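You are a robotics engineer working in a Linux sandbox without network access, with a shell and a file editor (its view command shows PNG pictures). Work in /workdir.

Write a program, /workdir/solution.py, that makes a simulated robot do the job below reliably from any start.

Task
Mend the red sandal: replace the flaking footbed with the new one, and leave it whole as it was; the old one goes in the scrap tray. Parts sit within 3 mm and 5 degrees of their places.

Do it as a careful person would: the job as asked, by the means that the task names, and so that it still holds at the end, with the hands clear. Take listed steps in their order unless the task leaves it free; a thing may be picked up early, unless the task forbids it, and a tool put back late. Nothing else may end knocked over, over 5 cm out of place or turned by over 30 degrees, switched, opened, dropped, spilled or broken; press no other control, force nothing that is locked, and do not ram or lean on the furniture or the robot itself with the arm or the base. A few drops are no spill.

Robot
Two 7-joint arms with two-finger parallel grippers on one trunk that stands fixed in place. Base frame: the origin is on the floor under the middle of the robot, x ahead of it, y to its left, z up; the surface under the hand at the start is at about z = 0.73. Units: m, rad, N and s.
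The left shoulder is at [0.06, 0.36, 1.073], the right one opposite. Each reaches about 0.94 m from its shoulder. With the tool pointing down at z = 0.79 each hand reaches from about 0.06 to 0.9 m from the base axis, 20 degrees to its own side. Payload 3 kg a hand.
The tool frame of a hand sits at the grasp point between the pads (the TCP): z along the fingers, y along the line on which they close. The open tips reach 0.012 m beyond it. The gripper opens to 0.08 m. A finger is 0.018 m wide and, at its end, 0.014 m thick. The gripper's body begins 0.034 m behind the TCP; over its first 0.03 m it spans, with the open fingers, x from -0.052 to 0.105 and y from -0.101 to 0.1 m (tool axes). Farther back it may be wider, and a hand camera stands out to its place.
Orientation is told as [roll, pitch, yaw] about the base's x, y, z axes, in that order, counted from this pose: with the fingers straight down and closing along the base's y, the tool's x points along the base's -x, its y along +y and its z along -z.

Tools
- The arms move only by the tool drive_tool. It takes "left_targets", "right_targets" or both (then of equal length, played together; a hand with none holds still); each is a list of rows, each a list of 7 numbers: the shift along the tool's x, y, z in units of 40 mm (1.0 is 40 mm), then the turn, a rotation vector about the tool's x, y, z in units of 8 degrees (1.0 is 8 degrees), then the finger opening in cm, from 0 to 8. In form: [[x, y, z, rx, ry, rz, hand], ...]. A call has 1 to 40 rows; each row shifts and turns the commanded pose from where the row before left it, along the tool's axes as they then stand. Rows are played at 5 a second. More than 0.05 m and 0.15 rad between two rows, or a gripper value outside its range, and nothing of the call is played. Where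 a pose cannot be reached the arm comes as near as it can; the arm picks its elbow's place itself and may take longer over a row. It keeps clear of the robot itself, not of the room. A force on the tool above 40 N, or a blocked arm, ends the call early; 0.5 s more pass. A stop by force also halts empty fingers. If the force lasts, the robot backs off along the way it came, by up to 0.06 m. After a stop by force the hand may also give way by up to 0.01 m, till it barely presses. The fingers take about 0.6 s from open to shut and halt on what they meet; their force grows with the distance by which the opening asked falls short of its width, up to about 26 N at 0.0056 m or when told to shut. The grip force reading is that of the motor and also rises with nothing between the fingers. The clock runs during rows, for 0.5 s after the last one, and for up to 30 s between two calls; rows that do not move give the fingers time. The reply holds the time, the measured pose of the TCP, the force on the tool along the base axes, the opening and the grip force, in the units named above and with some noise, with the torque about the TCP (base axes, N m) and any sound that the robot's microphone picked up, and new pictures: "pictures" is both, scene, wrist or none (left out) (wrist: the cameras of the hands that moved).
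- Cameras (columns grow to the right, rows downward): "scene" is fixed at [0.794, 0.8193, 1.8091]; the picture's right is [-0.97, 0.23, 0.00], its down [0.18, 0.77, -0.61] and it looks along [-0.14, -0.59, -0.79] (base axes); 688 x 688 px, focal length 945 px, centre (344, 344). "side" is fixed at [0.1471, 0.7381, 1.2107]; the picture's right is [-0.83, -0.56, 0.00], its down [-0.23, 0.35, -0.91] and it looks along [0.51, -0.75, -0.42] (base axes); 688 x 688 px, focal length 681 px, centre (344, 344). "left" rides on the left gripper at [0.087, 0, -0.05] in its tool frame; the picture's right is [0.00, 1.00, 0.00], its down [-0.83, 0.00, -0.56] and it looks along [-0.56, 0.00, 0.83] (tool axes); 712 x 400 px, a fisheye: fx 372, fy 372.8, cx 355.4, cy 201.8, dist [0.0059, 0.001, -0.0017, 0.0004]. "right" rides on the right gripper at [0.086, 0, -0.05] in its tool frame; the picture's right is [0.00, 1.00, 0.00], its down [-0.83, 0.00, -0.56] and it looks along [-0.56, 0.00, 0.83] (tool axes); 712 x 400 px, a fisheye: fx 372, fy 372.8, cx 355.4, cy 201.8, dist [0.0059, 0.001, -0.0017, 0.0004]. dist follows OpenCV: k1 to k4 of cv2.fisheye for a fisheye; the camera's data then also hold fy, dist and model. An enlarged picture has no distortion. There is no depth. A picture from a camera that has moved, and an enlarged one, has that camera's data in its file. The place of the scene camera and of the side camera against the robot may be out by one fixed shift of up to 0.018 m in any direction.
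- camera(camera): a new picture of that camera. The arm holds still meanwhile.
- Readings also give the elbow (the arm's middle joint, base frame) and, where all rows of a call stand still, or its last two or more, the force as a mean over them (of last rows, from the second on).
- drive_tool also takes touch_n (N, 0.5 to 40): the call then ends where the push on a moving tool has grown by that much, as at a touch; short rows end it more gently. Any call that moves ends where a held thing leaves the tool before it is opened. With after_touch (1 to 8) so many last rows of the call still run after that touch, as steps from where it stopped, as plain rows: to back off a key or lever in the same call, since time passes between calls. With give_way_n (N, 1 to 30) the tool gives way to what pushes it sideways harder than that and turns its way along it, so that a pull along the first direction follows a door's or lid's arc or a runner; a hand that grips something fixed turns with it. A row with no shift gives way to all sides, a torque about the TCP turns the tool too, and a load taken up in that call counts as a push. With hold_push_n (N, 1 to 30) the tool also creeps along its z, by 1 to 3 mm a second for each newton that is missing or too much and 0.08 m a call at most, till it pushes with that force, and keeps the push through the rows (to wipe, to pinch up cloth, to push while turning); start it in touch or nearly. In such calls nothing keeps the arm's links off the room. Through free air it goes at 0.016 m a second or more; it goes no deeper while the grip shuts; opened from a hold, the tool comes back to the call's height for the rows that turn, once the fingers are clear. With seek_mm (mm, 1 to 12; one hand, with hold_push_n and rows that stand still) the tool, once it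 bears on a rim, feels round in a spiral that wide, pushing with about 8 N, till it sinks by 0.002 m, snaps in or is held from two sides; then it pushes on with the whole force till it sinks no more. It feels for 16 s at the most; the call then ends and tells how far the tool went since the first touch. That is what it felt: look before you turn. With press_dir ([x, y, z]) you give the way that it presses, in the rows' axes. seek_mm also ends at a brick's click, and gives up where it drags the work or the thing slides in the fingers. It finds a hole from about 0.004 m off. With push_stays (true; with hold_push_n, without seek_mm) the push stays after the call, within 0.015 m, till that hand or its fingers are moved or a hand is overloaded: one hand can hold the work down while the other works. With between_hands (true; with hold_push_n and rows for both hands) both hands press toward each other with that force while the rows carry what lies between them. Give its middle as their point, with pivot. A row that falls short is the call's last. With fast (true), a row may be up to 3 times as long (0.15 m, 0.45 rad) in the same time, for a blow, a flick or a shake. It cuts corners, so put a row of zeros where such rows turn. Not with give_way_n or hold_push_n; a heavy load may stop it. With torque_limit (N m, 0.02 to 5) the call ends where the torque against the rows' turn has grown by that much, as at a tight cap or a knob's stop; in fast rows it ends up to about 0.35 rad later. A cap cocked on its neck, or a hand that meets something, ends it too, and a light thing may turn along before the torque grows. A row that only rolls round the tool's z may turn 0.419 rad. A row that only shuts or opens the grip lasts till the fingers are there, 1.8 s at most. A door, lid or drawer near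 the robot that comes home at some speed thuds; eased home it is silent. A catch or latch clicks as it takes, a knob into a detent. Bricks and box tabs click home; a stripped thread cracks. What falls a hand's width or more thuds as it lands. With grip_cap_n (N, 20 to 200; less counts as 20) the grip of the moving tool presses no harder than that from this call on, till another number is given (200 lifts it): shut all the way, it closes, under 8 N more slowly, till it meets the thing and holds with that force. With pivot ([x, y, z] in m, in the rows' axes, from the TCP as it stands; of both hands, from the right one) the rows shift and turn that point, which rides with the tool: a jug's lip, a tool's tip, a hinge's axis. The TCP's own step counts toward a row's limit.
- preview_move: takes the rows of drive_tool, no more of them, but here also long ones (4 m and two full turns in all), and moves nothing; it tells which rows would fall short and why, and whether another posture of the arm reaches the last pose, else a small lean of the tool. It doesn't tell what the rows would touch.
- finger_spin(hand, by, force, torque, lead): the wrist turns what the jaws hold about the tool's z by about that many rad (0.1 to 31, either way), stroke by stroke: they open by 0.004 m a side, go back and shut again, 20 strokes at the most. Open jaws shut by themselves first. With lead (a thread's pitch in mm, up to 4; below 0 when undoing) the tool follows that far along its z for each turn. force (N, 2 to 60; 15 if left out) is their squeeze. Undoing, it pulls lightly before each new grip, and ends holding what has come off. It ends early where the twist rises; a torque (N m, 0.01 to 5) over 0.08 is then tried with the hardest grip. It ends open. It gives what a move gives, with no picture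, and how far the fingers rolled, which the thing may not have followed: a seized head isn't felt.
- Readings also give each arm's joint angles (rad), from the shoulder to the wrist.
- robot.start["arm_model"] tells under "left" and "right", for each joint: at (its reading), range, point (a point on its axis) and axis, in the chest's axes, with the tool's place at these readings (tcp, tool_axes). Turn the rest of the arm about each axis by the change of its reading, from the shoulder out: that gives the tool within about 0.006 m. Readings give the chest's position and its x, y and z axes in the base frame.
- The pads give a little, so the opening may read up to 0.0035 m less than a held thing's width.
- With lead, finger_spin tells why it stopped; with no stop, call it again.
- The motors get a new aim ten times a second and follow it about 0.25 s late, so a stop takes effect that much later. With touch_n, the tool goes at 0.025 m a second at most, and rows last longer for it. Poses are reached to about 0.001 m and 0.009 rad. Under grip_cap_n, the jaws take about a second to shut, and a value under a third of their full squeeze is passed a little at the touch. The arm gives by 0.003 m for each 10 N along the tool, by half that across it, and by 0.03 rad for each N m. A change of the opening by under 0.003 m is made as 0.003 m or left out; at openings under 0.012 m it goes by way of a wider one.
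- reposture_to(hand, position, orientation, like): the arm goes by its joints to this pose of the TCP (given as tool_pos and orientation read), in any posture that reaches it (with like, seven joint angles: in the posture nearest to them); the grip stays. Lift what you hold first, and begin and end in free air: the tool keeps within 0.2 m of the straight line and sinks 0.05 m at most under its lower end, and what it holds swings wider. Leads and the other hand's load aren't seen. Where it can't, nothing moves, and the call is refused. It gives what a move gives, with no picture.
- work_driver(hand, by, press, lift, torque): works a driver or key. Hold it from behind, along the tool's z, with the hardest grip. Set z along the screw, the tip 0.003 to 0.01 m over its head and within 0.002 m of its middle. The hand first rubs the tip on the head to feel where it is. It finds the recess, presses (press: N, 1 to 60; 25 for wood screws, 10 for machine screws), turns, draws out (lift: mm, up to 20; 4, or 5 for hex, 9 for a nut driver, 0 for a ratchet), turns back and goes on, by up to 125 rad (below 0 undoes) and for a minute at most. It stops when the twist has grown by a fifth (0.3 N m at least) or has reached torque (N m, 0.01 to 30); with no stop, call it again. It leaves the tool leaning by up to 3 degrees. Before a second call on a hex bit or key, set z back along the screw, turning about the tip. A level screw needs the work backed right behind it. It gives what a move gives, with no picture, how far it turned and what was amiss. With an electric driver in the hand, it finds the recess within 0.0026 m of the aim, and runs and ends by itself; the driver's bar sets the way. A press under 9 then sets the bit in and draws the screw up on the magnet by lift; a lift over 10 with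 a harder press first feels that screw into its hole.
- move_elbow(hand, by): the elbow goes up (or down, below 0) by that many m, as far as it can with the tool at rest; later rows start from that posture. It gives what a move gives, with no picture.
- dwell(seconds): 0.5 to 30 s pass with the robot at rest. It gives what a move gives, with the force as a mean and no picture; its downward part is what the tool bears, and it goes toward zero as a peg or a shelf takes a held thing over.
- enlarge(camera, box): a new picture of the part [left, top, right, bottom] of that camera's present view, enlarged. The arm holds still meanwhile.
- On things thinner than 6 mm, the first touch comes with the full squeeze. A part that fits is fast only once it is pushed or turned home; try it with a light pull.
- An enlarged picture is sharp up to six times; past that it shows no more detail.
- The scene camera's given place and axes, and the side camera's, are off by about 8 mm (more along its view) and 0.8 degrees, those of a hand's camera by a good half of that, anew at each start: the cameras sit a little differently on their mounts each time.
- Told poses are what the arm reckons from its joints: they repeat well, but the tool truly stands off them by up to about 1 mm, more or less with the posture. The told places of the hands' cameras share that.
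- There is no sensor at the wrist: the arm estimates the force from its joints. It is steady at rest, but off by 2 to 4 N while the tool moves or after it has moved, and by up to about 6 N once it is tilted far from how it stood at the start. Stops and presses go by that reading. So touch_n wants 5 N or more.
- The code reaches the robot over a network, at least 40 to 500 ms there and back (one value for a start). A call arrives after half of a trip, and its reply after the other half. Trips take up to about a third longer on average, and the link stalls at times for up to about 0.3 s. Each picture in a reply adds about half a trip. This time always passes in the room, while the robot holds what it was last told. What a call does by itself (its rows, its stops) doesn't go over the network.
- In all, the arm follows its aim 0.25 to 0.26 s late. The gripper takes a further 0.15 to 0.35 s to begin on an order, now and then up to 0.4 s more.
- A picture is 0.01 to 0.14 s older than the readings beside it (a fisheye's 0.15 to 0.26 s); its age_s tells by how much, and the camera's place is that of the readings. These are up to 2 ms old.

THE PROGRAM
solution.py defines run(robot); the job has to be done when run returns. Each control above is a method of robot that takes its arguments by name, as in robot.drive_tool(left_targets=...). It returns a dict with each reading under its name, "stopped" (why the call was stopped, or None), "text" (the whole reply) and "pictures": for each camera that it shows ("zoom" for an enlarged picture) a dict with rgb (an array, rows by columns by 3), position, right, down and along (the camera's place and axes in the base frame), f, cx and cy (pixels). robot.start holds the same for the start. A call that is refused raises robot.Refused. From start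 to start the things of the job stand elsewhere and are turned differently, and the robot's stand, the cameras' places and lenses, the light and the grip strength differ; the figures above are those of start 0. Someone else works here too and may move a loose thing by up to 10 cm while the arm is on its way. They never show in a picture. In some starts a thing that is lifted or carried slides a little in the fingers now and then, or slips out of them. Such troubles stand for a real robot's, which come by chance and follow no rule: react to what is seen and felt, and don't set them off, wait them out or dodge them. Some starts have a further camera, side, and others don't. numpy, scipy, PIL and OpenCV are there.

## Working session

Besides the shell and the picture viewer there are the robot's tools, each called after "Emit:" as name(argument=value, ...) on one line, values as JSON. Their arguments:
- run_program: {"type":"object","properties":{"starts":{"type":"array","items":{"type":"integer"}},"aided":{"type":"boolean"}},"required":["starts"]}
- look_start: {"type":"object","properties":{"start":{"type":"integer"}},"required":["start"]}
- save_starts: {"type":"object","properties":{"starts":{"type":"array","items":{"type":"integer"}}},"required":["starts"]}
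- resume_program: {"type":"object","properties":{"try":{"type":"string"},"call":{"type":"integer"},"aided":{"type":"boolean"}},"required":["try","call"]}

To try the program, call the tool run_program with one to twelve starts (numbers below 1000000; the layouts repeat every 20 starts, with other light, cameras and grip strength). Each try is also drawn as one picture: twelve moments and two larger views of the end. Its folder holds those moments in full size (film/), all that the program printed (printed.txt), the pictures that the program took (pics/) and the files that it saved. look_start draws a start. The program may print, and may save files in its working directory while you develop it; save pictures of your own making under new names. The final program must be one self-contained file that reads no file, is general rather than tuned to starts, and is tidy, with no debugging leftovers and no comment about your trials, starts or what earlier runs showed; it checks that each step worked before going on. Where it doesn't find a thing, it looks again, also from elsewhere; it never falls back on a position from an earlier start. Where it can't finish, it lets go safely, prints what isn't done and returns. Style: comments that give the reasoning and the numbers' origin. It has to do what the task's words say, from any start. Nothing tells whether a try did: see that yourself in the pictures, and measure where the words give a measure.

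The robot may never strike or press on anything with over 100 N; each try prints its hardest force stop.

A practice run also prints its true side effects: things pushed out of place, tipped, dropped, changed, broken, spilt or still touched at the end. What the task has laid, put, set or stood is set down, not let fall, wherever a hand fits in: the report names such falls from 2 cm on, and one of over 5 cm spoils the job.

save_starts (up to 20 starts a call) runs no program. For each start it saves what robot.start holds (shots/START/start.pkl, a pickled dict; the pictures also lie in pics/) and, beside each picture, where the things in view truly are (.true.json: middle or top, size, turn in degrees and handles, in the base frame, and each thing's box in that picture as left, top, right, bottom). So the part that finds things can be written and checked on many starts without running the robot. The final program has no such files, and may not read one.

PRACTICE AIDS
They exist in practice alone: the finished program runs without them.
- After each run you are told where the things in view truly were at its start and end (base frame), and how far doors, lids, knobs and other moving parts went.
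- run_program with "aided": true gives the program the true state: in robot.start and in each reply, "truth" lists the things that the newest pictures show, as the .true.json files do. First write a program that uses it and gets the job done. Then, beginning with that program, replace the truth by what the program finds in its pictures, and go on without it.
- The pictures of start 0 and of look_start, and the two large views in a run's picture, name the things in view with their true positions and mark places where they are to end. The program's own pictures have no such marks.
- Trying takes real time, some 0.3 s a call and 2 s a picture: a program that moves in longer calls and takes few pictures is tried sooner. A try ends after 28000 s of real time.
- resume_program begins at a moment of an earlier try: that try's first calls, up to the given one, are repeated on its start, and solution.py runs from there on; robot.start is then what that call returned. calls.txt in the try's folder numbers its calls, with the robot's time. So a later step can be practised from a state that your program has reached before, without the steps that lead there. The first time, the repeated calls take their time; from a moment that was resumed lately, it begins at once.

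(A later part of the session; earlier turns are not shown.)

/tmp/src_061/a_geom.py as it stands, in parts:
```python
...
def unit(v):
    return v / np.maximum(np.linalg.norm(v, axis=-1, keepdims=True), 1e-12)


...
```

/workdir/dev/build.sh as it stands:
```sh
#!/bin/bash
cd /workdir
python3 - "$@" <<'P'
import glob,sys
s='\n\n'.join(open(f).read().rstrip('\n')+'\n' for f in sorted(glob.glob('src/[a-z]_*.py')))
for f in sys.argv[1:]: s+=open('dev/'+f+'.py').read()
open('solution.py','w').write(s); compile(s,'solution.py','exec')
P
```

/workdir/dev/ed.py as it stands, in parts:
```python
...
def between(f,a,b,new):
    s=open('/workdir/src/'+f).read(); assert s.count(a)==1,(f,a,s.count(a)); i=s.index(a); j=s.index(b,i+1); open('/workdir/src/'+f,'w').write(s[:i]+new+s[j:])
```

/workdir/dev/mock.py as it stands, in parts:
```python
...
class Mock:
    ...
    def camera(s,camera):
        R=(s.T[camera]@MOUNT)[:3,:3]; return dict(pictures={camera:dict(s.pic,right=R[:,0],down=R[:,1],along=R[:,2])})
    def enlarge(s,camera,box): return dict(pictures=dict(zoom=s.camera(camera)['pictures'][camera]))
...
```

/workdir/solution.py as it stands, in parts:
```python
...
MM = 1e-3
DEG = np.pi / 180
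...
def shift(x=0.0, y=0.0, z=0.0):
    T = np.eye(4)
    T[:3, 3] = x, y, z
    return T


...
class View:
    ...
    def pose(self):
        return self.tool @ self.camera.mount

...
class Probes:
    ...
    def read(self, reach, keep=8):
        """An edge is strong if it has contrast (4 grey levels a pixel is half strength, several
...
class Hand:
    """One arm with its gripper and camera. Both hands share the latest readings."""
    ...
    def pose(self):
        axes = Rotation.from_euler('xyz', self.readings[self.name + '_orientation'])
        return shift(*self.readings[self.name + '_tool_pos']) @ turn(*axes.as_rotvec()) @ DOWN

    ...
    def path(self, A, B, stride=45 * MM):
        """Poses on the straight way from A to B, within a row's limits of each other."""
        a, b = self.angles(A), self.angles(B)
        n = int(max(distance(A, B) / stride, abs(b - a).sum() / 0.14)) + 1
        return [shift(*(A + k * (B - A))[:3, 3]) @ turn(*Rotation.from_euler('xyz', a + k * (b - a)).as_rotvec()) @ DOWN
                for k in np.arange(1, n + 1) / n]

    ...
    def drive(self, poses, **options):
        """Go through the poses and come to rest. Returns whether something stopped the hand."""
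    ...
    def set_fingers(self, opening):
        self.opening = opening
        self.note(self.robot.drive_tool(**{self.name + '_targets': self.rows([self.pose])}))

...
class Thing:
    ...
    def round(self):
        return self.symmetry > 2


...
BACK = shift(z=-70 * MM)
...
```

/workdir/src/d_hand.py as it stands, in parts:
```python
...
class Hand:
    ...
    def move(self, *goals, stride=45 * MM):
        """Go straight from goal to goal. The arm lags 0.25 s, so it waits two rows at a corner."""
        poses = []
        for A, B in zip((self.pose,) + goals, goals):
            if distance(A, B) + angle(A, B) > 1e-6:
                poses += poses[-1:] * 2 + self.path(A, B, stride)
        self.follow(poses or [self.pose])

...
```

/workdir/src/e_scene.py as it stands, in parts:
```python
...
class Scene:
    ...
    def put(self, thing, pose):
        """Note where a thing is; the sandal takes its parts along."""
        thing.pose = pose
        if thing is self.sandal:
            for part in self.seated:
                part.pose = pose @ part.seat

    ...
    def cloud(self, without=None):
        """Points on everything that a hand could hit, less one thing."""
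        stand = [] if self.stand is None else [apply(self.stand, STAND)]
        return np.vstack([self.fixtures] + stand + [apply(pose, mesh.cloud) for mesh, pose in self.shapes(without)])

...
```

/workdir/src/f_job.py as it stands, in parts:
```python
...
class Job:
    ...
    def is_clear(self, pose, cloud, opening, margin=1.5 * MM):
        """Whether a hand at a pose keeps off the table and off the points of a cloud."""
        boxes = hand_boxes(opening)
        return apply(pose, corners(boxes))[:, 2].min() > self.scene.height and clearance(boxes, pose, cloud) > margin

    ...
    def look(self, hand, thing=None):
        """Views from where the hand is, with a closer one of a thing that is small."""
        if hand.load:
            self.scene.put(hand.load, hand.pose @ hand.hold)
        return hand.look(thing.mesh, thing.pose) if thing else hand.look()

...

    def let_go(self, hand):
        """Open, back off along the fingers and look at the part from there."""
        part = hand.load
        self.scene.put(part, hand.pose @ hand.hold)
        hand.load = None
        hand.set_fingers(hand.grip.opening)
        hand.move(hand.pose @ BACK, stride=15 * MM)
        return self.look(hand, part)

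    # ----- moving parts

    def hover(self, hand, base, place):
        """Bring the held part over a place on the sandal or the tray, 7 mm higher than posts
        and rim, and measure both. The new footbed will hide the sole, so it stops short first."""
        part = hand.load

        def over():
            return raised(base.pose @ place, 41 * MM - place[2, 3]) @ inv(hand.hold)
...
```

```bash
cd /workdir; cat src/d_hand.py | sed -n 140,300p; sed -n 1,75p src/f_job.py
```

```text
        self.readings.update(reply)
        self.sounds += ''.join(line for line in reply['text'].splitlines() if line.startswith('heard'))

    def angles(self, T):
        """Roll, pitch and yaw, the yaw counted within the wrist's range."""
        roll, pitch, yaw = Rotation.from_matrix((T @ DOWN)[:3, :3]).as_euler('xyz')
        return np.array([roll, pitch, wrap(yaw, self.easy_yaw)])

    def path(self, A, B, stride=45 * MM):
        """Poses on the straight way from A to B, within a row's limits of each other."""
        a, b = self.angles(A), self.angles(B)
        n = int(max(distance(A, B) / stride, abs(b - a).sum() / 0.14)) + 1
        return [shift(*(A + k * (B - A))[:3, 3]) @ turn(*Rotation.from_euler('xyz', a + k * (b - a)).as_rotvec()) @ DOWN
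                for k in np.arange(1, n + 1) / n]

    def rows(self, poses):
        steps = [inv(A) @ B for A, B in zip([self.pose] + poses, poses)]
        return [[*(T[:3, 3] / (40 * MM)).tolist(),
                 *(Rotation.from_matrix(T[:3, :3]).as_rotvec() / (8 * DEG)).tolist(),
                 float(self.opening * 100)] for T in steps]

    def drive(self, poses, **options):
        """Go through the poses and come to rest. Returns whether something stopped the hand."""
        rows = self.rows(poses + poses[-1:])
        for first in range(0, len(rows), 40):
            self.note(self.robot.drive_tool(**{self.name + '_targets': rows[first:first + 40]}, **options))
            if self.readings['stopped']:
                return True
        return False

    def elbow_out(self, joints):
        """How far the elbow stands out beyond the shoulder, towards where a wall may be."""
        points = self.arm.chain(joints)[2]
        return self.side * (points[3, 1] - points[0, 1])

    def until_elbow_strays(self, poses):
        """How many of the poses the arm passes till its upper arm has rolled too far: with the
        elbow 15 mm out, or past 0.7 rad, from where it gets hard to bring back."""
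        joints = self.joints
        most = max(0.7, abs(joints[2]) + 0.15)
        for count, T in enumerate(poses, 1):
            joints = self.arm.solve(joints, inv(self.chest) @ T)
            if abs(joints[2]) > (0.2 if self.elbow_out(joints) > 15 * MM else most):
                break
        return count

    def follow(self, poses):
        """Drive through free air. The arm lands within a few mm, so more than 10 mm is a miss."""
        while poses:
            count = self.until_elbow_strays(poses)
            goal = poses[count - 1]
            if self.drive(poses[:count]):
                raise Setback(f'the {self.name} hand was stopped ({self.readings["stopped"]})')
            if distance(self.pose, goal) > 10 * MM or angle(self.pose, goal) > 4 * DEG:
                raise Setback(f'the {self.name} hand fell short')
            poses = poses[count:]
            if poses:
                self.swing_elbow()
                poses = self.path(self.pose, poses[0]) + poses[1:]

    def move(self, *goals, stride=45 * MM):
        """Go straight from goal to goal. The arm lags 0.25 s, so it waits two rows at a corner."""
        poses = []
        for A, B in zip((self.pose,) + goals, goals):
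            if distance(A, B) + angle(A, B) > 1e-6:
                poses += poses[-1:] * 2 + self.path(A, B, stride)
        self.follow(poses or [self.pose])

    def settle(self, goal, within):
        """Take out what the joints' friction leaves over from a move; turns count at 80 mm."""
        for _ in range(3):
            if max(distance(self.pose, goal), 0.08 * angle(self.pose, goal)) > within:
                self.move(goal)

    def creep(self, goal, slow=6 * MM):
        """Go on to a pose unless something is touched; returns whether something was. A stop
        comes 0.25 s late, so the last stretch goes in rows of 1.5 mm."""
        share = 1 - min(slow / max(distance(self.pose, goal), 1e-9), 1)
        near = goal.copy()
        near[:3, 3] = (self.pose + share * (goal - self.pose))[:3, 3]
        return self.drive(self.path(self.pose, near, 4 * MM) + self.path(near, goal, 1.5 * MM), touch_n=7)

    def press(self, force, depth, until=None):
        """Push straight down in steps of 1.2 mm (4 N at the most, as the arm gives) until the
        force has grown by that much or a sound is heard. Returns how far the force has grown."""
        idle = self.bearing
        for _ in range(round(depth / (1.2 * MM))):
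            stopped = self.drive([raised(self.pose, -1.2 * MM)])
            if stopped or self.bearing - idle >= force or (until and until in self.sounds):
                break
        return self.bearing - idle

    def set_fingers(self, opening):
        self.opening = opening
        self.note(self.robot.drive_tool(**{self.name + '_targets': self.rows([self.pose])}))

    def reposture(self, pose, like):
        """Go by the joints to a pose, in the posture nearest to the given one."""
        self.note(self.robot.reposture_to(hand=self.name, position=pose[:3, 3].tolist(),
                                          orientation=wrap(self.angles(pose)).tolist(), like=like.tolist()))

    def swing_elbow(self, roll=0.0):
        """Set the upper arm's roll, the third joint, with the tool at rest. At 0 the elbow is at
        its highest, at 0.5 rad some 6 cm further out. The arm goes by its joints; in stages of
        about 0.3 rad that keeps the tool within 4 mm of its place."""
        pose, like = self.pose, self.joints
        with suppress(self.robot.Refused):
            for stage in np.linspace(like[2], roll, int(abs(roll - like[2]) / 0.03) + 2):
                like = self.arm.solve(np.r_[like[:2], stage, like[3:]], inv(self.chest) @ pose, free=BUT_ROLL)
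                if self.arm.is_bound(like, 0.1):
                    break
                if abs(like - self.joints).max() > (0.15 if stage == roll else 0.28):
                    self.reposture(pose, like)

    def unwind(self):
        """Get an arm that is bound out of it by its joints: the elbow opens by 0.5 rad, which
        lifts the hand some 0.2 m, and from there the arm takes its first posture."""
        if self.arm.is_bound(self.joints, 0.05):
            for like in (self.joints - 0.5 * np.eye(7)[3], self.arm.at):
                with suppress(self.robot.Refused):
                    self.reposture(self.chest @ self.arm.chain(like)[0], like)

    def is_handy(self, pose):
        """Whether the arm has an easy posture for a pose. Close to the body the elbow folds up and
        moves out, and a hand that leans towards the shoulder bends the wrist backwards."""
        joints = self.arm.at * BUT_ROLL
        for T in self.path(self.chest @ self.arm.tool, pose, 0.1):
            joints = self.arm.solve(joints, inv(self.chest) @ T, free=BUT_ROLL)
        return not self.arm.is_bound(joints, 0.15) and self.elbow_out(joints) < 30 * MM and joints[5] > -0.1

    def can_reach(self, poses):
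        """Whether the arm gets through the poses, in this order, from where it is."""
        if not all(self.is_handy(T) for T in poses):
            return False
        # A row turns the shorter way round, so long turns are cut up to keep the wrist's way.
        stages = [T for A, B in zip([self.pose] + poses, poses) for T in self.path(A, B, 1.0)[::-8][::-1]]
        return 'every row is in reach' in self.robot.preview_move(**{self.name + '_targets': self.rows(stages)})['text']

    def look(self, mesh=None, pose=None):
        """Take a picture, and an enlarged one as well of a small mesh at that pose."""
        picture = self.robot.camera(camera=self.name)['pictures'][self.name]
        views = [View(picture, self.camera, self.pose[:3, 3], self.gap)]
        if mesh is not None and mesh.radius < 30 * MM:
            centre = apply(pose, mesh.centre)
            half = min(picture['f'] * (mesh.radius + 15 * MM) / np.linalg.norm(centre - views[0].pose[:3, 3]), 190)
            u, v = np.clip(views[0].project(centre), half, np.array(picture['rgb'].shape[1::-1]) - half)
            box = [int(u - half), int(v - half), int(u + half), int(v + half)]
            reply = self.robot.enlarge(camera=self.name, box=box)
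            views.append(View(reply['pictures']['zoom'], self.camera, self.pose[:3, 3], self.gap))
        return views
# ---------------------------------------------------------------------------------------------
# The job
# ---------------------------------------------------------------------------------------------

# From 70 mm back along the fingers, a gripping place lies in the middle of the hand's picture.
BACK = shift(z=-70 * MM)
# A mesh at its true pose has about half of its outline on edges, a misplaced one under a third.
SEEN, SURE = 0.3, 0.38
# Spreads, shifts then turns. A thing that lies flat is sought this far around where it was:
FLAT = np.array([3 * MM, 3 * MM, 0.7 * MM, 0.15 * DEG, 0.15 * DEG, 2 * DEG])
# In the tool frame, a part sits about as it was gripped, or it has slid between the pads
# and turned about the line that joins them; in the other ways they keep it.
FIRM = np.array([1 * MM, 0.7 * MM, 0.1 * MM, 0.7 * DEG, 1 * DEG, 1 * DEG])
SLID = np.array([3 * MM, 0.7 * MM, 4 * MM, 0.7 * DEG, 4 * DEG, 1 * DEG])
# Points across the top of the tray, which keep a leaning hand's camera from dipping into it.
TRAY_LID = level(np.mgrid[-0.15:0.151:0.015, -0.09:0.091:0.015].reshape(2, -1).T, 0.035)
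NOTHING = np.zeros((0, 3))
# Leaning further than this, a part lies on its side or is upside down.
TOPPLED = 50 * DEG
ATTEMPTS = 6


class Job:
    def __init__(self, robot):
        readings = dict(robot.start)
        self.hands = self.left, self.right = Hand(robot, readings, 'left'), Hand(robot, readings, 'right')
        self.scene = Scene()
        self.setbacks = Setback, robot.Refused
        self.random = np.random.default_rng(0)
        # How often the present step has failed, and where the sandal stood at first.
        self.attempt, self.home = 0, None

    def other(self, hand):
        return self.right if hand is self.left else self.left

    # ----- getting about

    def is_clear(self, pose, cloud, opening, margin=1.5 * MM):
        """Whether a hand at a pose keeps off the table and off the points of a cloud."""
        boxes = hand_boxes(opening)
        return apply(pose, corners(boxes))[:, 2].min() > self.scene.height and clearance(boxes, pose, cloud) > margin

    def travel(self, hand, goal, land=True):
        """Go up, across and, to land, down to a pose. The way is no higher than it takes to
        pass everything: what slips out of the fingers then has the least way to fall."""
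        cloud = np.vstack([self.scene.cloud(hand.load), self.other(hand).shell])
        boxes = hand_boxes(max(hand.opening, hand.gap))
        if hand.load:
            held = apply(hand.hold, hand.load.mesh.vertices)
            boxes = np.concatenate([boxes, [[held.min(0), held.max(0)]]])
        start, margin = hand.pose, (7 if hand.load else 15) * MM
        for height in min(start[2, 3], goal[2, 3]) + 0.004 * np.arange(36) ** 1.3:
            A, B = (raised(T, max(height - T[2, 3], 0)) for T in (start, goal))
            if all(clearance(boxes, T, cloud) > margin for T in [A] + hand.path(A, B, 15 * MM)):
                return hand.move(A, B, goal if land else B)
        raise Setback(f'the {hand.name} hand finds no clear way')

    def can_work(self, hand, poses):
        """Send the other hand to rest, and tell whether this one then gets through the poses."""
        other = self.other(hand)
        self.rest(other, high=any(other.side * T[1, 3] > 0.13 for T in poses))
        return all(self.is_clear(T, other.shell, 80 * MM, 30 * MM) for T in poses) and hand.can_reach(poses)

    def rest(self, hand, high=False):
        """Take an idle hand straight ahead of its shoulder, which keeps its elbow in. Where the other
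        is to work on this side, it goes so high that the other's wrist, 0.3 m long, fits under it."""
        homes = [shift(0.57, hand.side * 0.34, TABLE_HEIGHT + height) @ pointing(hand.easy_yaw)
                 for height in (0.28, 0.43)[high:]]
        if min(distance(hand.pose, home) for home in homes) > 0.02:
            self.travel(hand, homes[0])
            hand.swing_elbow()

    # ----- seeing

    def look(self, hand, thing=None):
```

```bash
cd /workdir; dev/build.sh; cat >> solution.py <<'P'


MODE = 'level'
def run(robot):
    from PIL import Image
    readings = dict(robot.start)
    readings.setdefault('stopped', None)
    import pickle
    st = dict(robot.start)
    class R:
        pass
    hand = Hand.__new__(Hand)
    hand.robot, hand.readings, hand.name, hand.side = robot, readings, 'left', 1
    hand.easy_yaw = -60 * DEG
    hand.opening = 0; hand.sounds = ''
    def snap(tag):
        p = robot.camera(camera='scene')
        pic = p['pictures']['scene']
        d = np.array([0.495, -0.30, 0.75]) - np.array(pic['position'])
        u = pic['cx'] + pic['f'] * d @ np.array(pic['right']) / (d @ np.array(pic['along']))
        v = pic['cy'] + pic['f'] * d @ np.array(pic['down']) / (d @ np.array(pic['along']))
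        z = robot.enlarge(camera='scene', box=[int(u - 60), int(v - 60), int(u + 60), int(v + 60)])
        Image.fromarray(z['pictures']['zoom']['rgb']).save(f'z_{tag}.png')
        l = robot.camera(camera='left')
        Image.fromarray(l['pictures']['left']['rgb']).save(f'l_{tag}.png')
        print(tag, [(t.get('name'), t.get('middle'), t.get('turn')) for t in l.get('truth', []) if 'toe' in str(t.get('name'))], hand.pose[:3, 3].round(4))
    snap('0')
    hand.set_fingers(42.5 * MM)
    snap('1')
    d = -hand.pose[:3, 2] * [1, 1, 0]
    d /= np.linalg.norm(d)
    for k in range(3):
        hand.drive(hand.path(hand.pose, shift(*d * 0.012) @ hand.pose, 4 * MM))
        snap(f'2{k}')
    hand.drive(hand.path(hand.pose, hand.pose @ BACK, 15 * MM))
    snap('3')
P
```

```text
(no output)
```

Emit:
resume_program(try="064_start5", call=463, aided=true)

```text
start 5: the program crashed; ended at 832 s after 2 calls; force stops 0; side effects: rs toe strap is still touched; picture: runs/065_start5/film.png
truly, at the start (base frame, m): red sandal sole middle [0.688, -0.039, 0.747], turned -55.0 degrees; new footbed middle [0.822, 0.29, 0.748], turned 0.0 degrees; heel pad middle [0.636, 0.035, 0.757], turned -55.0 degrees; toe strap middle [0.719, -0.084, 0.775], turned -55.0 degrees; ankle strap middle [0.643, 0.025, 0.786], turned -55.0 degrees; brass cap middle [0.671, -0.117, 0.763], turned -55.0 degrees; brass cap middle [0.767, -0.051, 0.763], turned -55.0 degrees; brass cap middle [0.613, -0.017, 0.763], turned -55.0 degrees; brass cap middle [0.694, 0.039, 0.763], turned -55.0 degrees; flaking footbed middle [0.688, -0.039, 0.751], turned -55.0 degrees; scrap tray top [0.813, -0.316, 0.734], turned -97.0 degrees; scrap tray middle [0.813, -0.316, 0.745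], turned -97.0 degrees
truly, at the end (base frame, m): red sandal sole middle [0.591, 0.001, 0.747], turned 0.0 degrees; new footbed middle [0.591, 0.002, 0.751], turned 0.0 degrees; heel pad middle [0.501, 0.002, 0.757], turned -2.0 degrees; toe strap middle [0.506, -0.285, 0.761], turned 0.0 degrees; ankle strap middle [0.49, 0.165, 0.762], turned 0.0 degrees; brass cap middle [0.625, -0.105, 0.736], turned 1.0 degrees; brass cap middle [0.671, 0.105, 0.736], turned 0.0 degrees; brass cap middle [0.565, -0.09, 0.736], turned 0.0 degrees; brass cap middle [0.566, 0.091, 0.736], turned -1.0 degrees; flaking footbed middle [0.812, -0.315, 0.736], turned -7.0 degrees; scrap tray top [0.813, -0.316, 0.734], turned -97.0 degrees; scrap tray middle [0.813, -0.316, 0.745], turned -97.0 degrees
Traceback (most recent call last):
  File "solution.py", line 1897, in run
    snap('0')
    ~~~~^^^^^
  File "solution.py", line 1892, in snap
    z = robot.enlarge(camera='scene', box=[int(u - 60), int(v - 60), int(u + 60), int(v + 60)])
Refused: 748 is not a number from 0 to 688
```

```bash
cd /workdir; python3 - <<'P'
s=open('solution.py').read()
a=s.index("        p = robot.camera(camera='scene')"); b=s.index("        l = robot.camera(camera='left')")
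s=s[:a]+s[b:]
s=s.replace("""[(t.get('name'), t.get('middle'), t.get('turn')) for t in l.get('truth', []) if 'toe' in str(t.get('name'))]""","""[{k:v for k,v in t.items() if k!='box'} for t in l.get('truth', []) if 'toe' in str(t)]""")
open('solution.py','w').write(s)
P
```

```text
(no output)
```

Emit:
resume_program(try="064_start5", call=463, aided=true)

```text
start 5: the program ran to its end; ended at 841 s after 11 calls; force stops 0; side effects: none; picture: runs/066_start5/film.png
truly, at the start (base frame, m): red sandal sole middle [0.688, -0.039, 0.747], turned -55.0 degrees; new footbed middle [0.822, 0.29, 0.748], turned 0.0 degrees; heel pad middle [0.636, 0.035, 0.757], turned -55.0 degrees; toe strap middle [0.719, -0.084, 0.775], turned -55.0 degrees; ankle strap middle [0.643, 0.025, 0.786], turned -55.0 degrees; brass cap middle [0.671, -0.117, 0.763], turned -55.0 degrees; brass cap middle [0.767, -0.051, 0.763], turned -55.0 degrees; brass cap middle [0.613, -0.017, 0.763], turned -55.0 degrees; brass cap middle [0.694, 0.039, 0.763], turned -55.0 degrees; flaking footbed middle [0.688, -0.039, 0.751], turned -55.0 degrees; scrap tray top [0.813, -0.316, 0.734], turned -97.0 degrees; scrap tray middle [0.813, -0.316, 0.745], turned -97.0 degrees
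truly, at the end (base frame, m): red sandal sole middle [0.591, 0.001, 0.747], turned 0.0 degrees; new footbed middle [0.591, 0.002, 0.751], turned 0.0 degrees; heel pad middle [0.501, 0.002, 0.757], turned -2.0 degrees; toe strap middle [0.486, -0.288, 0.751], turned -6.0 degrees; ankle strap middle [0.49, 0.165, 0.762], turned 0.0 degrees; brass cap middle [0.625, -0.105, 0.736], turned 1.0 degrees; brass cap middle [0.671, 0.105, 0.736], turned 0.0 degrees; brass cap middle [0.565, -0.09, 0.736], turned 0.0 degrees; brass cap middle [0.566, 0.091, 0.736], turned -1.0 degrees; flaking footbed middle [0.812, -0.315, 0.736], turned -7.0 degrees; scrap tray top [0.813, -0.316, 0.734], turned -97.0 degrees; scrap tray middle [0.813, -0.316, 0.745], turned -97.0 degrees
0 [{'name': 'toe strap', 'centre': [0.506, -0.285, 0.762], 'size': [0.038, 0.137, 0.041], 'yaw': 0.0, 'tilt': 15, 'foot_top_z': [0.736, 0.787]}] [ 0.4934 -0.3397  0.7473]
1 [{'name': 'toe strap', 'centre': [0.503, -0.286, 0.752], 'size': [0.038, 0.137, 0.041], 'yaw': 0.0, 'tilt': 7, 'foot_top_z': [0.729, 0.775]}] [ 0.4934 -0.3397  0.7474]
20 [{'name': 'toe strap', 'centre': [0.494, -0.287, 0.752], 'size': [0.038, 0.137, 0.041], 'yaw': -3.0, 'tilt': 4, 'foot_top_z': [0.73, 0.774]}] [ 0.4812 -0.339   0.7479]
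21 [{'name': 'toe strap', 'centre': [0.486, -0.288, 0.751], 'size': [0.038, 0.137, 0.041], 'yaw': -6.0, 'tilt': 1, 'foot_top_z': [0.73, 0.772]}] [ 0.4702 -0.3388  0.7475]
22 [{'name': 'toe strap', 'centre': [0.486, -0.288, 0.751], 'size': [0.038, 0.137, 0.041], 'yaw': -6.0, 'tilt': 0, 'foot_top_z': [0.73, 0.771]}] [ 0.4579 -0.3385  0.7477]
3 [{'name': 'toe strap', 'centre': [0.486, -0.288, 0.751], 'size': [0.038, 0.137, 0.041], 'yaw': -6.0, 'tilt': 0, 'foot_top_z': [0.73, 0.771]}] [ 0.4081 -0.3363  0.797 ]
```

```bash
cd /workdir; sed -n '/^\[213 /,/^\[222 /p' runs/064_start5/spy.txt | cut -c1-250 | head -20; sed -n 213,218p runs/064_start5/calls.txt; echo; sed -n '/^\[606 /,/^\[657 /p' runs/064_start3/spy.txt | grep -v "fit " | cut -c1-250 | head -50; sed -n 75,103p src/f_job.py; cat dev/fault.py
```

```text
[213 315s]   shut left gap 64.5 gf 22.4
[216 320s]     ['left hand out of reach, approached as far as the arm can: row 17 (row 17: joint 5, 7 at its end (1 is at the shoulder); short by 0.014 m and 0.017 rad)']
[216 326s]   !! set_aside the left hand fell short
[216 326s]      gaps [64.5, 29.1] [array([0.445, 0.149, 0.823]), array([ 0.57 , -0.341,  1.009])]
[216 326s] recover ['the ankle strap'] real 462
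[217 326s]   shut left gap 64.5 gf 21.8
[218 326s]     reposture left 1.168 [0.297, 0.573, 1.145] 
[219 328s]     reposture left 0.176 [0.118, 0.337, 1.3939] 
[219 334s] unload ['left'] real 468
[222 337s]   fit 37 see_hold ankle strap sup 0.71 moved [-0.   0.4 -0. ] [-0.5 -0.1  0.1] err [-0.2 -0.4  1.1] yaw -1/-1 tilt 0/0
213 314.9 s drive_tool
214 317.4 s drive_tool
215 319.6 s drive_tool
216 325.6 s drive_tool
217 326.4 s drive_tool
218 328.1 s reposture_to

[607 1306s]   creep left  at [ 0.36  -0.231  0.746] [  -2.   46. -180.] off [ 0.2 -0.3 -0.7] F 0.3
[610 1309s] find ['the toe strap'] real 1283
[612 1315s]     reposture left -0.112 [0.13, 0.359, 1.3921] 
[615 1321s]     reposture right 0.033 [-0.008, -0.3701, 1.3921] 
[618 1322s]     ELBOW [-0.0002, -0.3909, 1.3931] [0.3558, -0.3046, 0.9468] -0.099
[619 1326s]   DETECT the toe strap sup 0.53 [ 0.335 -0.285  0.746] err [-0.4 -0.7  1.3] yaw 41/-139 tilt 84/83
[620 1326s]     ELBOW [0.0342, -0.3871, 1.397] [0.4781, -0.325, 1.0694] -0.209
[621 1343s]     reposture right -0.023 [0.0309, -0.3661, 1.3982] 
[625 1351s]     reposture left 0.143 [0.174, 0.1411, 1.2871] 
[627 1352s]     ['left hand out of reach, approached as far as the arm can: row 4 (row 4: the arm would meet the other arm; short by 0.02 m and 0.0 rad)']
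[627 1355s]   !! find the left hand fell short
[627 1355s]      gaps [42.0, 0.0] [array([ 0.372, -0.258,  1.088]), array([ 0.57, -0.34,  1.16])]
[627 1355s]   !! regrip the left hand fell short
[627 1355s]      gaps [42.0, 0.0] [array([ 0.372, -0.258,  1.088]), array([ 0.57, -0.34,  1.16])]
[627 1355s]   !! make_way the left hand fell short
[627 1355s]      gaps [42.0, 0.0] [array([ 0.372, -0.258,  1.088]), array([ 0.57, -0.34,  1.16])]
[627 1355s]   !! recover the left hand fell short
[627 1355s]      gaps [42.0, 0.0] [array([ 0.372, -0.258,  1.088]), array([ 0.57, -0.34,  1.16])]
[627 1355s] recover ['the toe strap'] real 1318
[627 1355s] find ['the toe strap'] real 1318
[629 1359s]     reposture left -0.305 [0.1311, 0.3609, 1.392] 
[632 1365s]     reposture left 0.047 [0.1639, 0.1369, 1.288] 
[645 1384s]   DETECT the toe strap sup 0.60 [ 0.335 -0.284  0.744] err [-0.2 -0.1 -0.9] yaw 41/-139 tilt 84/83
[647 1416s]     reposture left -0.052 [0.078, 0.3571, 1.3989] 
[649 1420s]     reposture left -0.271 [0.1311, 0.36, 1.392] 
[651 1424s]     reposture right -0.012 [0.091, -0.359, 1.3979] 
[654 1430s]     reposture left 0.059 [0.168, 0.1289, 1.277] 
[656 1431s]     ['left hand out of reach, approached as far as the arm can: row 4 (row 4: the arm would meet the other arm; short by 0.021 m and 0.0 rad)']
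[656 1434s]   !! find the left hand fell short
[656 1434s]      gaps [42.0, 0.0] [array([ 0.36 , -0.249,  1.084]), array([ 0.57, -0.34,  1.16])]
[656 1434s]   !! recover the left hand fell short
[656 1434s]      gaps [42.0, 0.0] [array([ 0.36 , -0.249,  1.084]), array([ 0.57, -0.34,  1.16])]
[656 1434s] recover ['the toe strap'] real 1394
[656 1434s] find ['the toe strap'] real 1394
[658 1438s]     reposture left -0.375 [0.131, 0.3621, 1.392] 
[659 1440s]     reposture left -0.377 [0.131, 0.3621, 1.392] 
[660 1441s]     reposture left -0.377 [0.131, 0.3621, 1.392] 
[661 1442s]     reposture left -0.049 [0.131, 0.3579, 1.3922] 
[664 1449s]     reposture left 0.04 [0.1669, 0.1458, 1.2952] 
[667 1450s]     ['left hand out of reach, approached as far as the arm can: row 4 (row 4: the arm would meet the other arm; short by 0.03 m and 0.0 rad)']
[680 1473s]   DETECT the toe strap sup 0.64 [ 0.336 -0.285  0.745] err [ 0.3 -0.3  0.4] yaw 41/-139 tilt 84/83
[682 1504s]     reposture left -0.239 [0.1299, 0.36, 1.392] 
[686 1513s]     reposture left 0.005 [0.1641, 0.1441, 1.2951] 
[689 1514s]     ['left hand out of reach, approached as far as the arm can: row 4 (row 4: the arm would meet the other arm; short by 0.029 m and 0.0 rad)']
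[702 1537s]   DETECT the toe strap sup 0.63 [ 0.336 -0.285  0.745] err [ 0.3 -0.2  0.5] yaw 41/-139 tilt 84/83
[702 1537s]   FOUND the toe strap [ 0.336 -0.285  0.745] err [ 0.3 -0.2  0.2] yaw 41/-139 tilt 84/83
[702 1537s] make_way ['the toe strap'] real 1496
[702 1537s] regrip ['the toe strap'] real 1496
[704 1560s]     reposture left -0.284 [0.1299, 0.3608, 1.3918] 
[706 1565s]     reposture right -0.045 [0.0921, -0.3609, 1.3981] 
    def look(self, hand, thing=None):
        """Views from where the hand is, with a closer one of a thing that is small."""
        if hand.load:
            self.scene.put(hand.load, hand.pose @ hand.hold)
        return hand.look(thing.mesh, thing.pose) if thing else hand.look()

    def survey(self):
        """Pictures of the whole table from 0.42 m. The hands stay above 1.03 m, over the
        leaflet, and apart. The fingers hide other spots each time, and others at each attempt."""
        views = []
        for hand in self.hands:
            yaw = -hand.side * (self.attempt % 3) * 20 * DEG
            for x, y, elevation in ((0.82, 0.18, 70), (0.62, 0.32, 85), (0.40, 0.24, 85)) if not hand.load else ():
                self.travel(hand, aimed([x, hand.side * y, TABLE_HEIGHT], yaw, elevation * DEG, 0.42))
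                views += hand.look()
        return views

    def look_around(self, hand, thing):
        """Views of a thing from 0.28 m and from three sides, as far as the hand gets there."""
        views = []
        for yaw in np.array([45, -45, -135]) + (self.attempt % 3 and self.random.uniform(-30, 30)):
            pose = aimed(thing.centre, hand.side * yaw * DEG, 70 * DEG, 0.28)
            if self.is_clear(pose, self.scene.cloud(), hand.opening, 0.02) and self.can_work(hand, [pose]):
                with suppress(Setback):
                    self.travel(hand, pose)
                    hand.swing_elbow()
                    views += self.look(hand, thing)
        return views


_PLAN = {(0.521, 0.311, 1.061, 0.552, -0.138, 0.972): [('set_aside', 'ankle', 'tip', 1.0, 1, 60), ('set_aside', 'toe', 'tip', 1.0, 1, 48), ('put_on', 'toe', 'fly', 0.5, 1)], (0.558, 0.19, 1.067, 0.535, -0.265, 1.061): [('set_aside', 'ankle', 'tip', 1.0, 1, -62), ('set_aside', 'toe', 'tip', 1.0, 1, -48), ('put_on', 'toe', 'fly', 0.65, 1)], (0.555, 0.244, 1.051, 0.512, -0.199, 1.047): [('set_aside', 'toe', 'fly', 0.4, 1), ('scrap', 'old', 'drop', 0.45, 1), ('put_on', 'ankle', 'tip', 0.1, 1, -62)], (0.47, 0.316, 1.012, 0.611, -0.214, 0.979): [('put_on', 'new', 'drop', 0.2, 1), ('put_on', 'toe', 'fly', 0.8, 1), ('put_on', 'ankle', 'tip', 0.1, 1, 60)], (0.48, 0.068, 1.011, 0.474, -0.306, 1.093): [('put_on', 'new', 'drop', 0.6, 1), ('put_on', 'toe', 'tip', 0.1, 1, 48), ('put_on', 'ankle', 'fly', 0.4, 1)], (0.526, 0.1, 0.989, 0.507, -0.382, 0.986): [('scrap', 'old', 'fly', 0.45, 1, range(6, 30)), ('put_on', 'new', 'drop', 0.6, 1, range(6, 30)), ('put_on', 'toe', 'fly', 0.3, 1)]}

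_ins = Job.insist
def _in(self, action, thing):
    if 'plan' not in _S:
        st = self.left.robot.start; k = np.r_[st['left_tool_pos'], st['right_tool_pos']]
        _S['plan'] = list(_PLAN[min(_PLAN, key=lambda q: abs(k - q).max())]); _log('PLAN', _S['plan'])
    _S['step'] = (action.__name__, thing.name); _S['trav'] = 0
    for f in list(_S['plan']):
        if f[0] == action.__name__ and f[1] in thing.name and f[2] == 'move':
            sc = self.scene; t = [t for t in sc.parts + [sc.sandal, sc.tray] if f[3] in t.name][0]; dx, dy, a = f[4]
            sc.put(t, shift(dx, dy) @ t.pose @ turn(z=a * DEG)); _S['plan'].remove(f); _log('FAULT', f)
    return _ins(self, action, thing)
Job.insist = _in
_fol = Hand.follow
def _f(self, poses):
    if self.load and _sys._getframe(2).f_code.co_name == 'travel' and _sys._getframe(4).f_code.co_name not in ('regrip', 'unload') and _sys._getframe(5).f_code.co_name != 'unload':
        _S['trav'] += 1
        for f in _S['plan']:
            if f[0] == _S['step'][0] and f[1] in _S['step'][1] and f[2] in ('drop', 'fly', 'tip') and _S['trav'] >= f[4]:
                _S['plan'].remove(f); goal = self.pose[:2, 3] + f[3] * (poses[-1] - self.pose)[:2, 3]
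                k = int(np.argmin([np.linalg.norm(T[:2, 3] - goal) - 0.1 * T[2, 3] for T in poses]))
                if f[2] == 'tip':
                    job, part = _S['job'], self.load; P = poses[k] @ self.hold
                    H = shift(*P[:2, 3], job.scene.height + 0.002) @ turn(z=heading(P)) @ part.mesh.toppled(f[5] * DEG) @ inv(self.hold)
                    while not job.is_clear(H, job.scene.cloud(part), self.grip.opening): H = raised(H, 0.002)
                    _fol(self, poses[:k + 1]); up = raised(self.pose, 0.08); self.move(up, raised(H, up[2, 3] - H[2, 3]), H); _log('FAULT', f, np.round((self.pose @ self.hold)[:3, 3], 3))
                    self.set_fingers(self.grip.opening); self.move(self.pose @ BACK); part.pose = H @ self.hold; self.load = None; self.look()
                    _log('   now', [(t['centre'], t['yaw'], t['tilt']) for t in _S['truth'] if t['name'] == _name(part.mesh)])
                    raise Setback('induced slip')
                if f[2] == 'drop':
                    T = poses[k].copy(); T[:2, 3] = goal
                    _fol(self, poses[:k] + self.path(poses[k - 1] if k else self.pose, T)); _log('FAULT', f, np.round((self.pose @ self.hold)[:3, 3], 3))
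                    self.set_fingers(self.grip.opening)
                else:
                    rows = self.rows([self.pose] * 3 + poses[:k + 2]); _log('FAULT', f, np.round((poses[k] @ self.hold)[:3, 3], 3))
                    for row in rows[k + 2:]: row[6] = self.grip.opening * 100
                    self.note(self.robot.drive_tool(**{self.name + '_targets': rows}))
                self.opening = self.grip.opening; self.drive([raised(self.pose, 0.03)]); self.set_fingers(0); self.look()
                _log('   now', [(t['centre'], t['yaw'], t['tilt']) for t in _S['truth'] if t['name'] == _name(self.load.mesh)])
                if len(f) > 5: _S['spares'] = f[5]; raise Cramped('induced slip')
                raise Setback('induced slip')
    _fol(self, poses)
Hand.follow = _f
_reg = Job.regrip
def _r(self, part):
    sp = _S.pop('spares', None)
    if sp is None: return _reg(self, part)
    ch = Job.choose
    def once(job, part, targets, grips, *a):
        Job.choose = ch; r = ch(job, part, targets, [part.spares[i] for i in sp], *a); _log('  SPARE', part.spares.index(r[1])); return r
    Job.choose = once
    try: return _reg(self, part)
    finally: Job.choose = ch
Job.regrip = _r
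```

```bash
cd /workdir; python3 - <<'P'
exec(open('dev/ed.py').read())
between('f_job.py','    def let_go(self, hand):','    # ----- moving parts','''    def let_go(self, hand):
        """Open, back off along the fingers and look at the part from there. As the toe strap rights
        itself it comes to lean on the finger under its arch, which would lift it over again. So
        that finger first draws out level, by the strap's width."""
        scene, part = self.scene, hand.load
        scene.put(part, hand.pose @ hand.hold)
        hand.load = None
        hand.set_fingers(hand.grip.opening)
        slant = hand.pose[:3, 2] * [1, 1, 0]
        if part is scene.toe and np.linalg.norm(slant) > np.sin(30 * DEG):
            out = shift(*-38 * MM * unit(slant)) @ hand.pose
            if self.is_clear(out, scene.cloud(part), hand.opening):
                hand.move(out, stride=4 * MM)
        hand.move(hand.pose @ BACK, stride=15 * MM)
        return self.look(hand, part)

''')
P
sed -n '/def let_go/,/def hover/p' src/f_job.py; grep -n "def unit" -A3 src/a_geom.py; cat /tmp/plan6; cat dev/mkfault.py | head -20
```

```text
    def let_go(self, hand):
        """Open, back off along the fingers and look at the part from there. As the toe strap rights
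        itself it comes to lean on the finger under its arch, which would lift it over again. So
        that finger first draws out level, by the strap's width."""
        scene, part = self.scene, hand.load
        scene.put(part, hand.pose @ hand.hold)
        hand.load = None
        hand.set_fingers(hand.grip.opening)
        slant = hand.pose[:3, 2] * [1, 1, 0]
        if part is scene.toe and np.linalg.norm(slant) > np.sin(30 * DEG):
            out = shift(*-38 * MM * unit(slant)) @ hand.pose
            if self.is_clear(out, scene.cloud(part), hand.opening):
                hand.move(out, stride=4 * MM)
        hand.move(hand.pose @ BACK, stride=15 * MM)
        return self.look(hand, part)

    # ----- moving parts

    def hover(self, hand, base, place):
59:def unit(v):
60-    return v / np.maximum(np.linalg.norm(v, axis=-1, keepdims=True), 1e-12)
61-
62-
{3:[('set_aside','ankle','tip',1.0,1,60),('set_aside','toe','tip',1.0,1,48),('put_on','toe','fly',0.5,1)],
5:[('set_aside','ankle','tip',1.0,1,-62),('set_aside','toe','tip',1.0,1,-48),('put_on','toe','fly',0.65,1)],
10:[('set_aside','toe','fly',0.4,1),('scrap','old','drop',0.45,1),('put_on','ankle','tip',0.1,1,-62)],
2:[('put_on','new','drop',0.2,1),('put_on','toe','fly',0.8,1),('put_on','ankle','tip',0.1,1,60)],
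7:[('put_on','new','drop',0.6,1),('put_on','toe','tip',0.1,1,48),('put_on','ankle','fly',0.4,1)],
1:[('scrap','old','fly',0.45,1,range(6,30)),('put_on','new','drop',0.6,1,range(6,30)),('put_on','toe','fly',0.3,1)],
}
import pickle,sys
# plan: {start: [(verb, part, kind, arg, nth[, spare indices])]}
plan=eval(open(sys.argv[1]).read()); out={}
for s,fs in plan.items():
    st=pickle.load(open(f'/workdir/shots/{s}/start.pkl','rb')); out[tuple(round(v,3) for v in list(st['left_tool_pos'])+list(st['right_tool_pos']))]=fs
open('/workdir/dev/fault.py','w').write('\n_PLAN = %r\n'%out+'''
_ins = Job.insist
def _in(self, action, thing):
    if 'plan' not in _S:
        st = self.left.robot.start; k = np.r_[st['left_tool_pos'], st['right_tool_pos']]
        _S['plan'] = list(_PLAN[min(_PLAN, key=lambda q: abs(k - q).max())]); _log('PLAN', _S['plan'])
    _S['step'] = (action.__name__, thing.name); _S['trav'] = 0
    for f in list(_S['plan']):
        if f[0] == action.__name__ and f[1] in thing.name and f[2] == 'move':
            sc = self.scene; t = [t for t in sc.parts + [sc.sandal, sc.tray] if f[3] in t.name][0]; dx, dy, a = f[4]
            sc.put(t, shift(dx, dy) @ t.pose @ turn(z=a * DEG)); _S['plan'].remove(f); _log('FAULT', f)
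    return _ins(self, action, thing)
Job.insist = _in
_fol = Hand.follow
def _f(self, poses):
```

```bash
cd /workdir; cat > /tmp/plan7 <<'P'
{3:[('put_on','toe','fly',0.5,1)],
5:[('put_on','toe','fly',0.65,1)],
4:[('set_aside','toe','tip',1.0,1,62),('scrap','old','fly',0.5,1)],
8:[('put_on','toe','tip',0.1,1,-62),('scrap','old','drop',0.3,1)],
11:[('set_aside','toe','fly',0.55,1),('put_on','new','fly',0.5,1)],
333:[('put_on','toe','fly',0.6,1),('scrap','old','drop',0.4,1)],
}
P
python3 dev/mkfault.py /tmp/plan7; dev/build.sh spy fault
```

```text
(no output)
```

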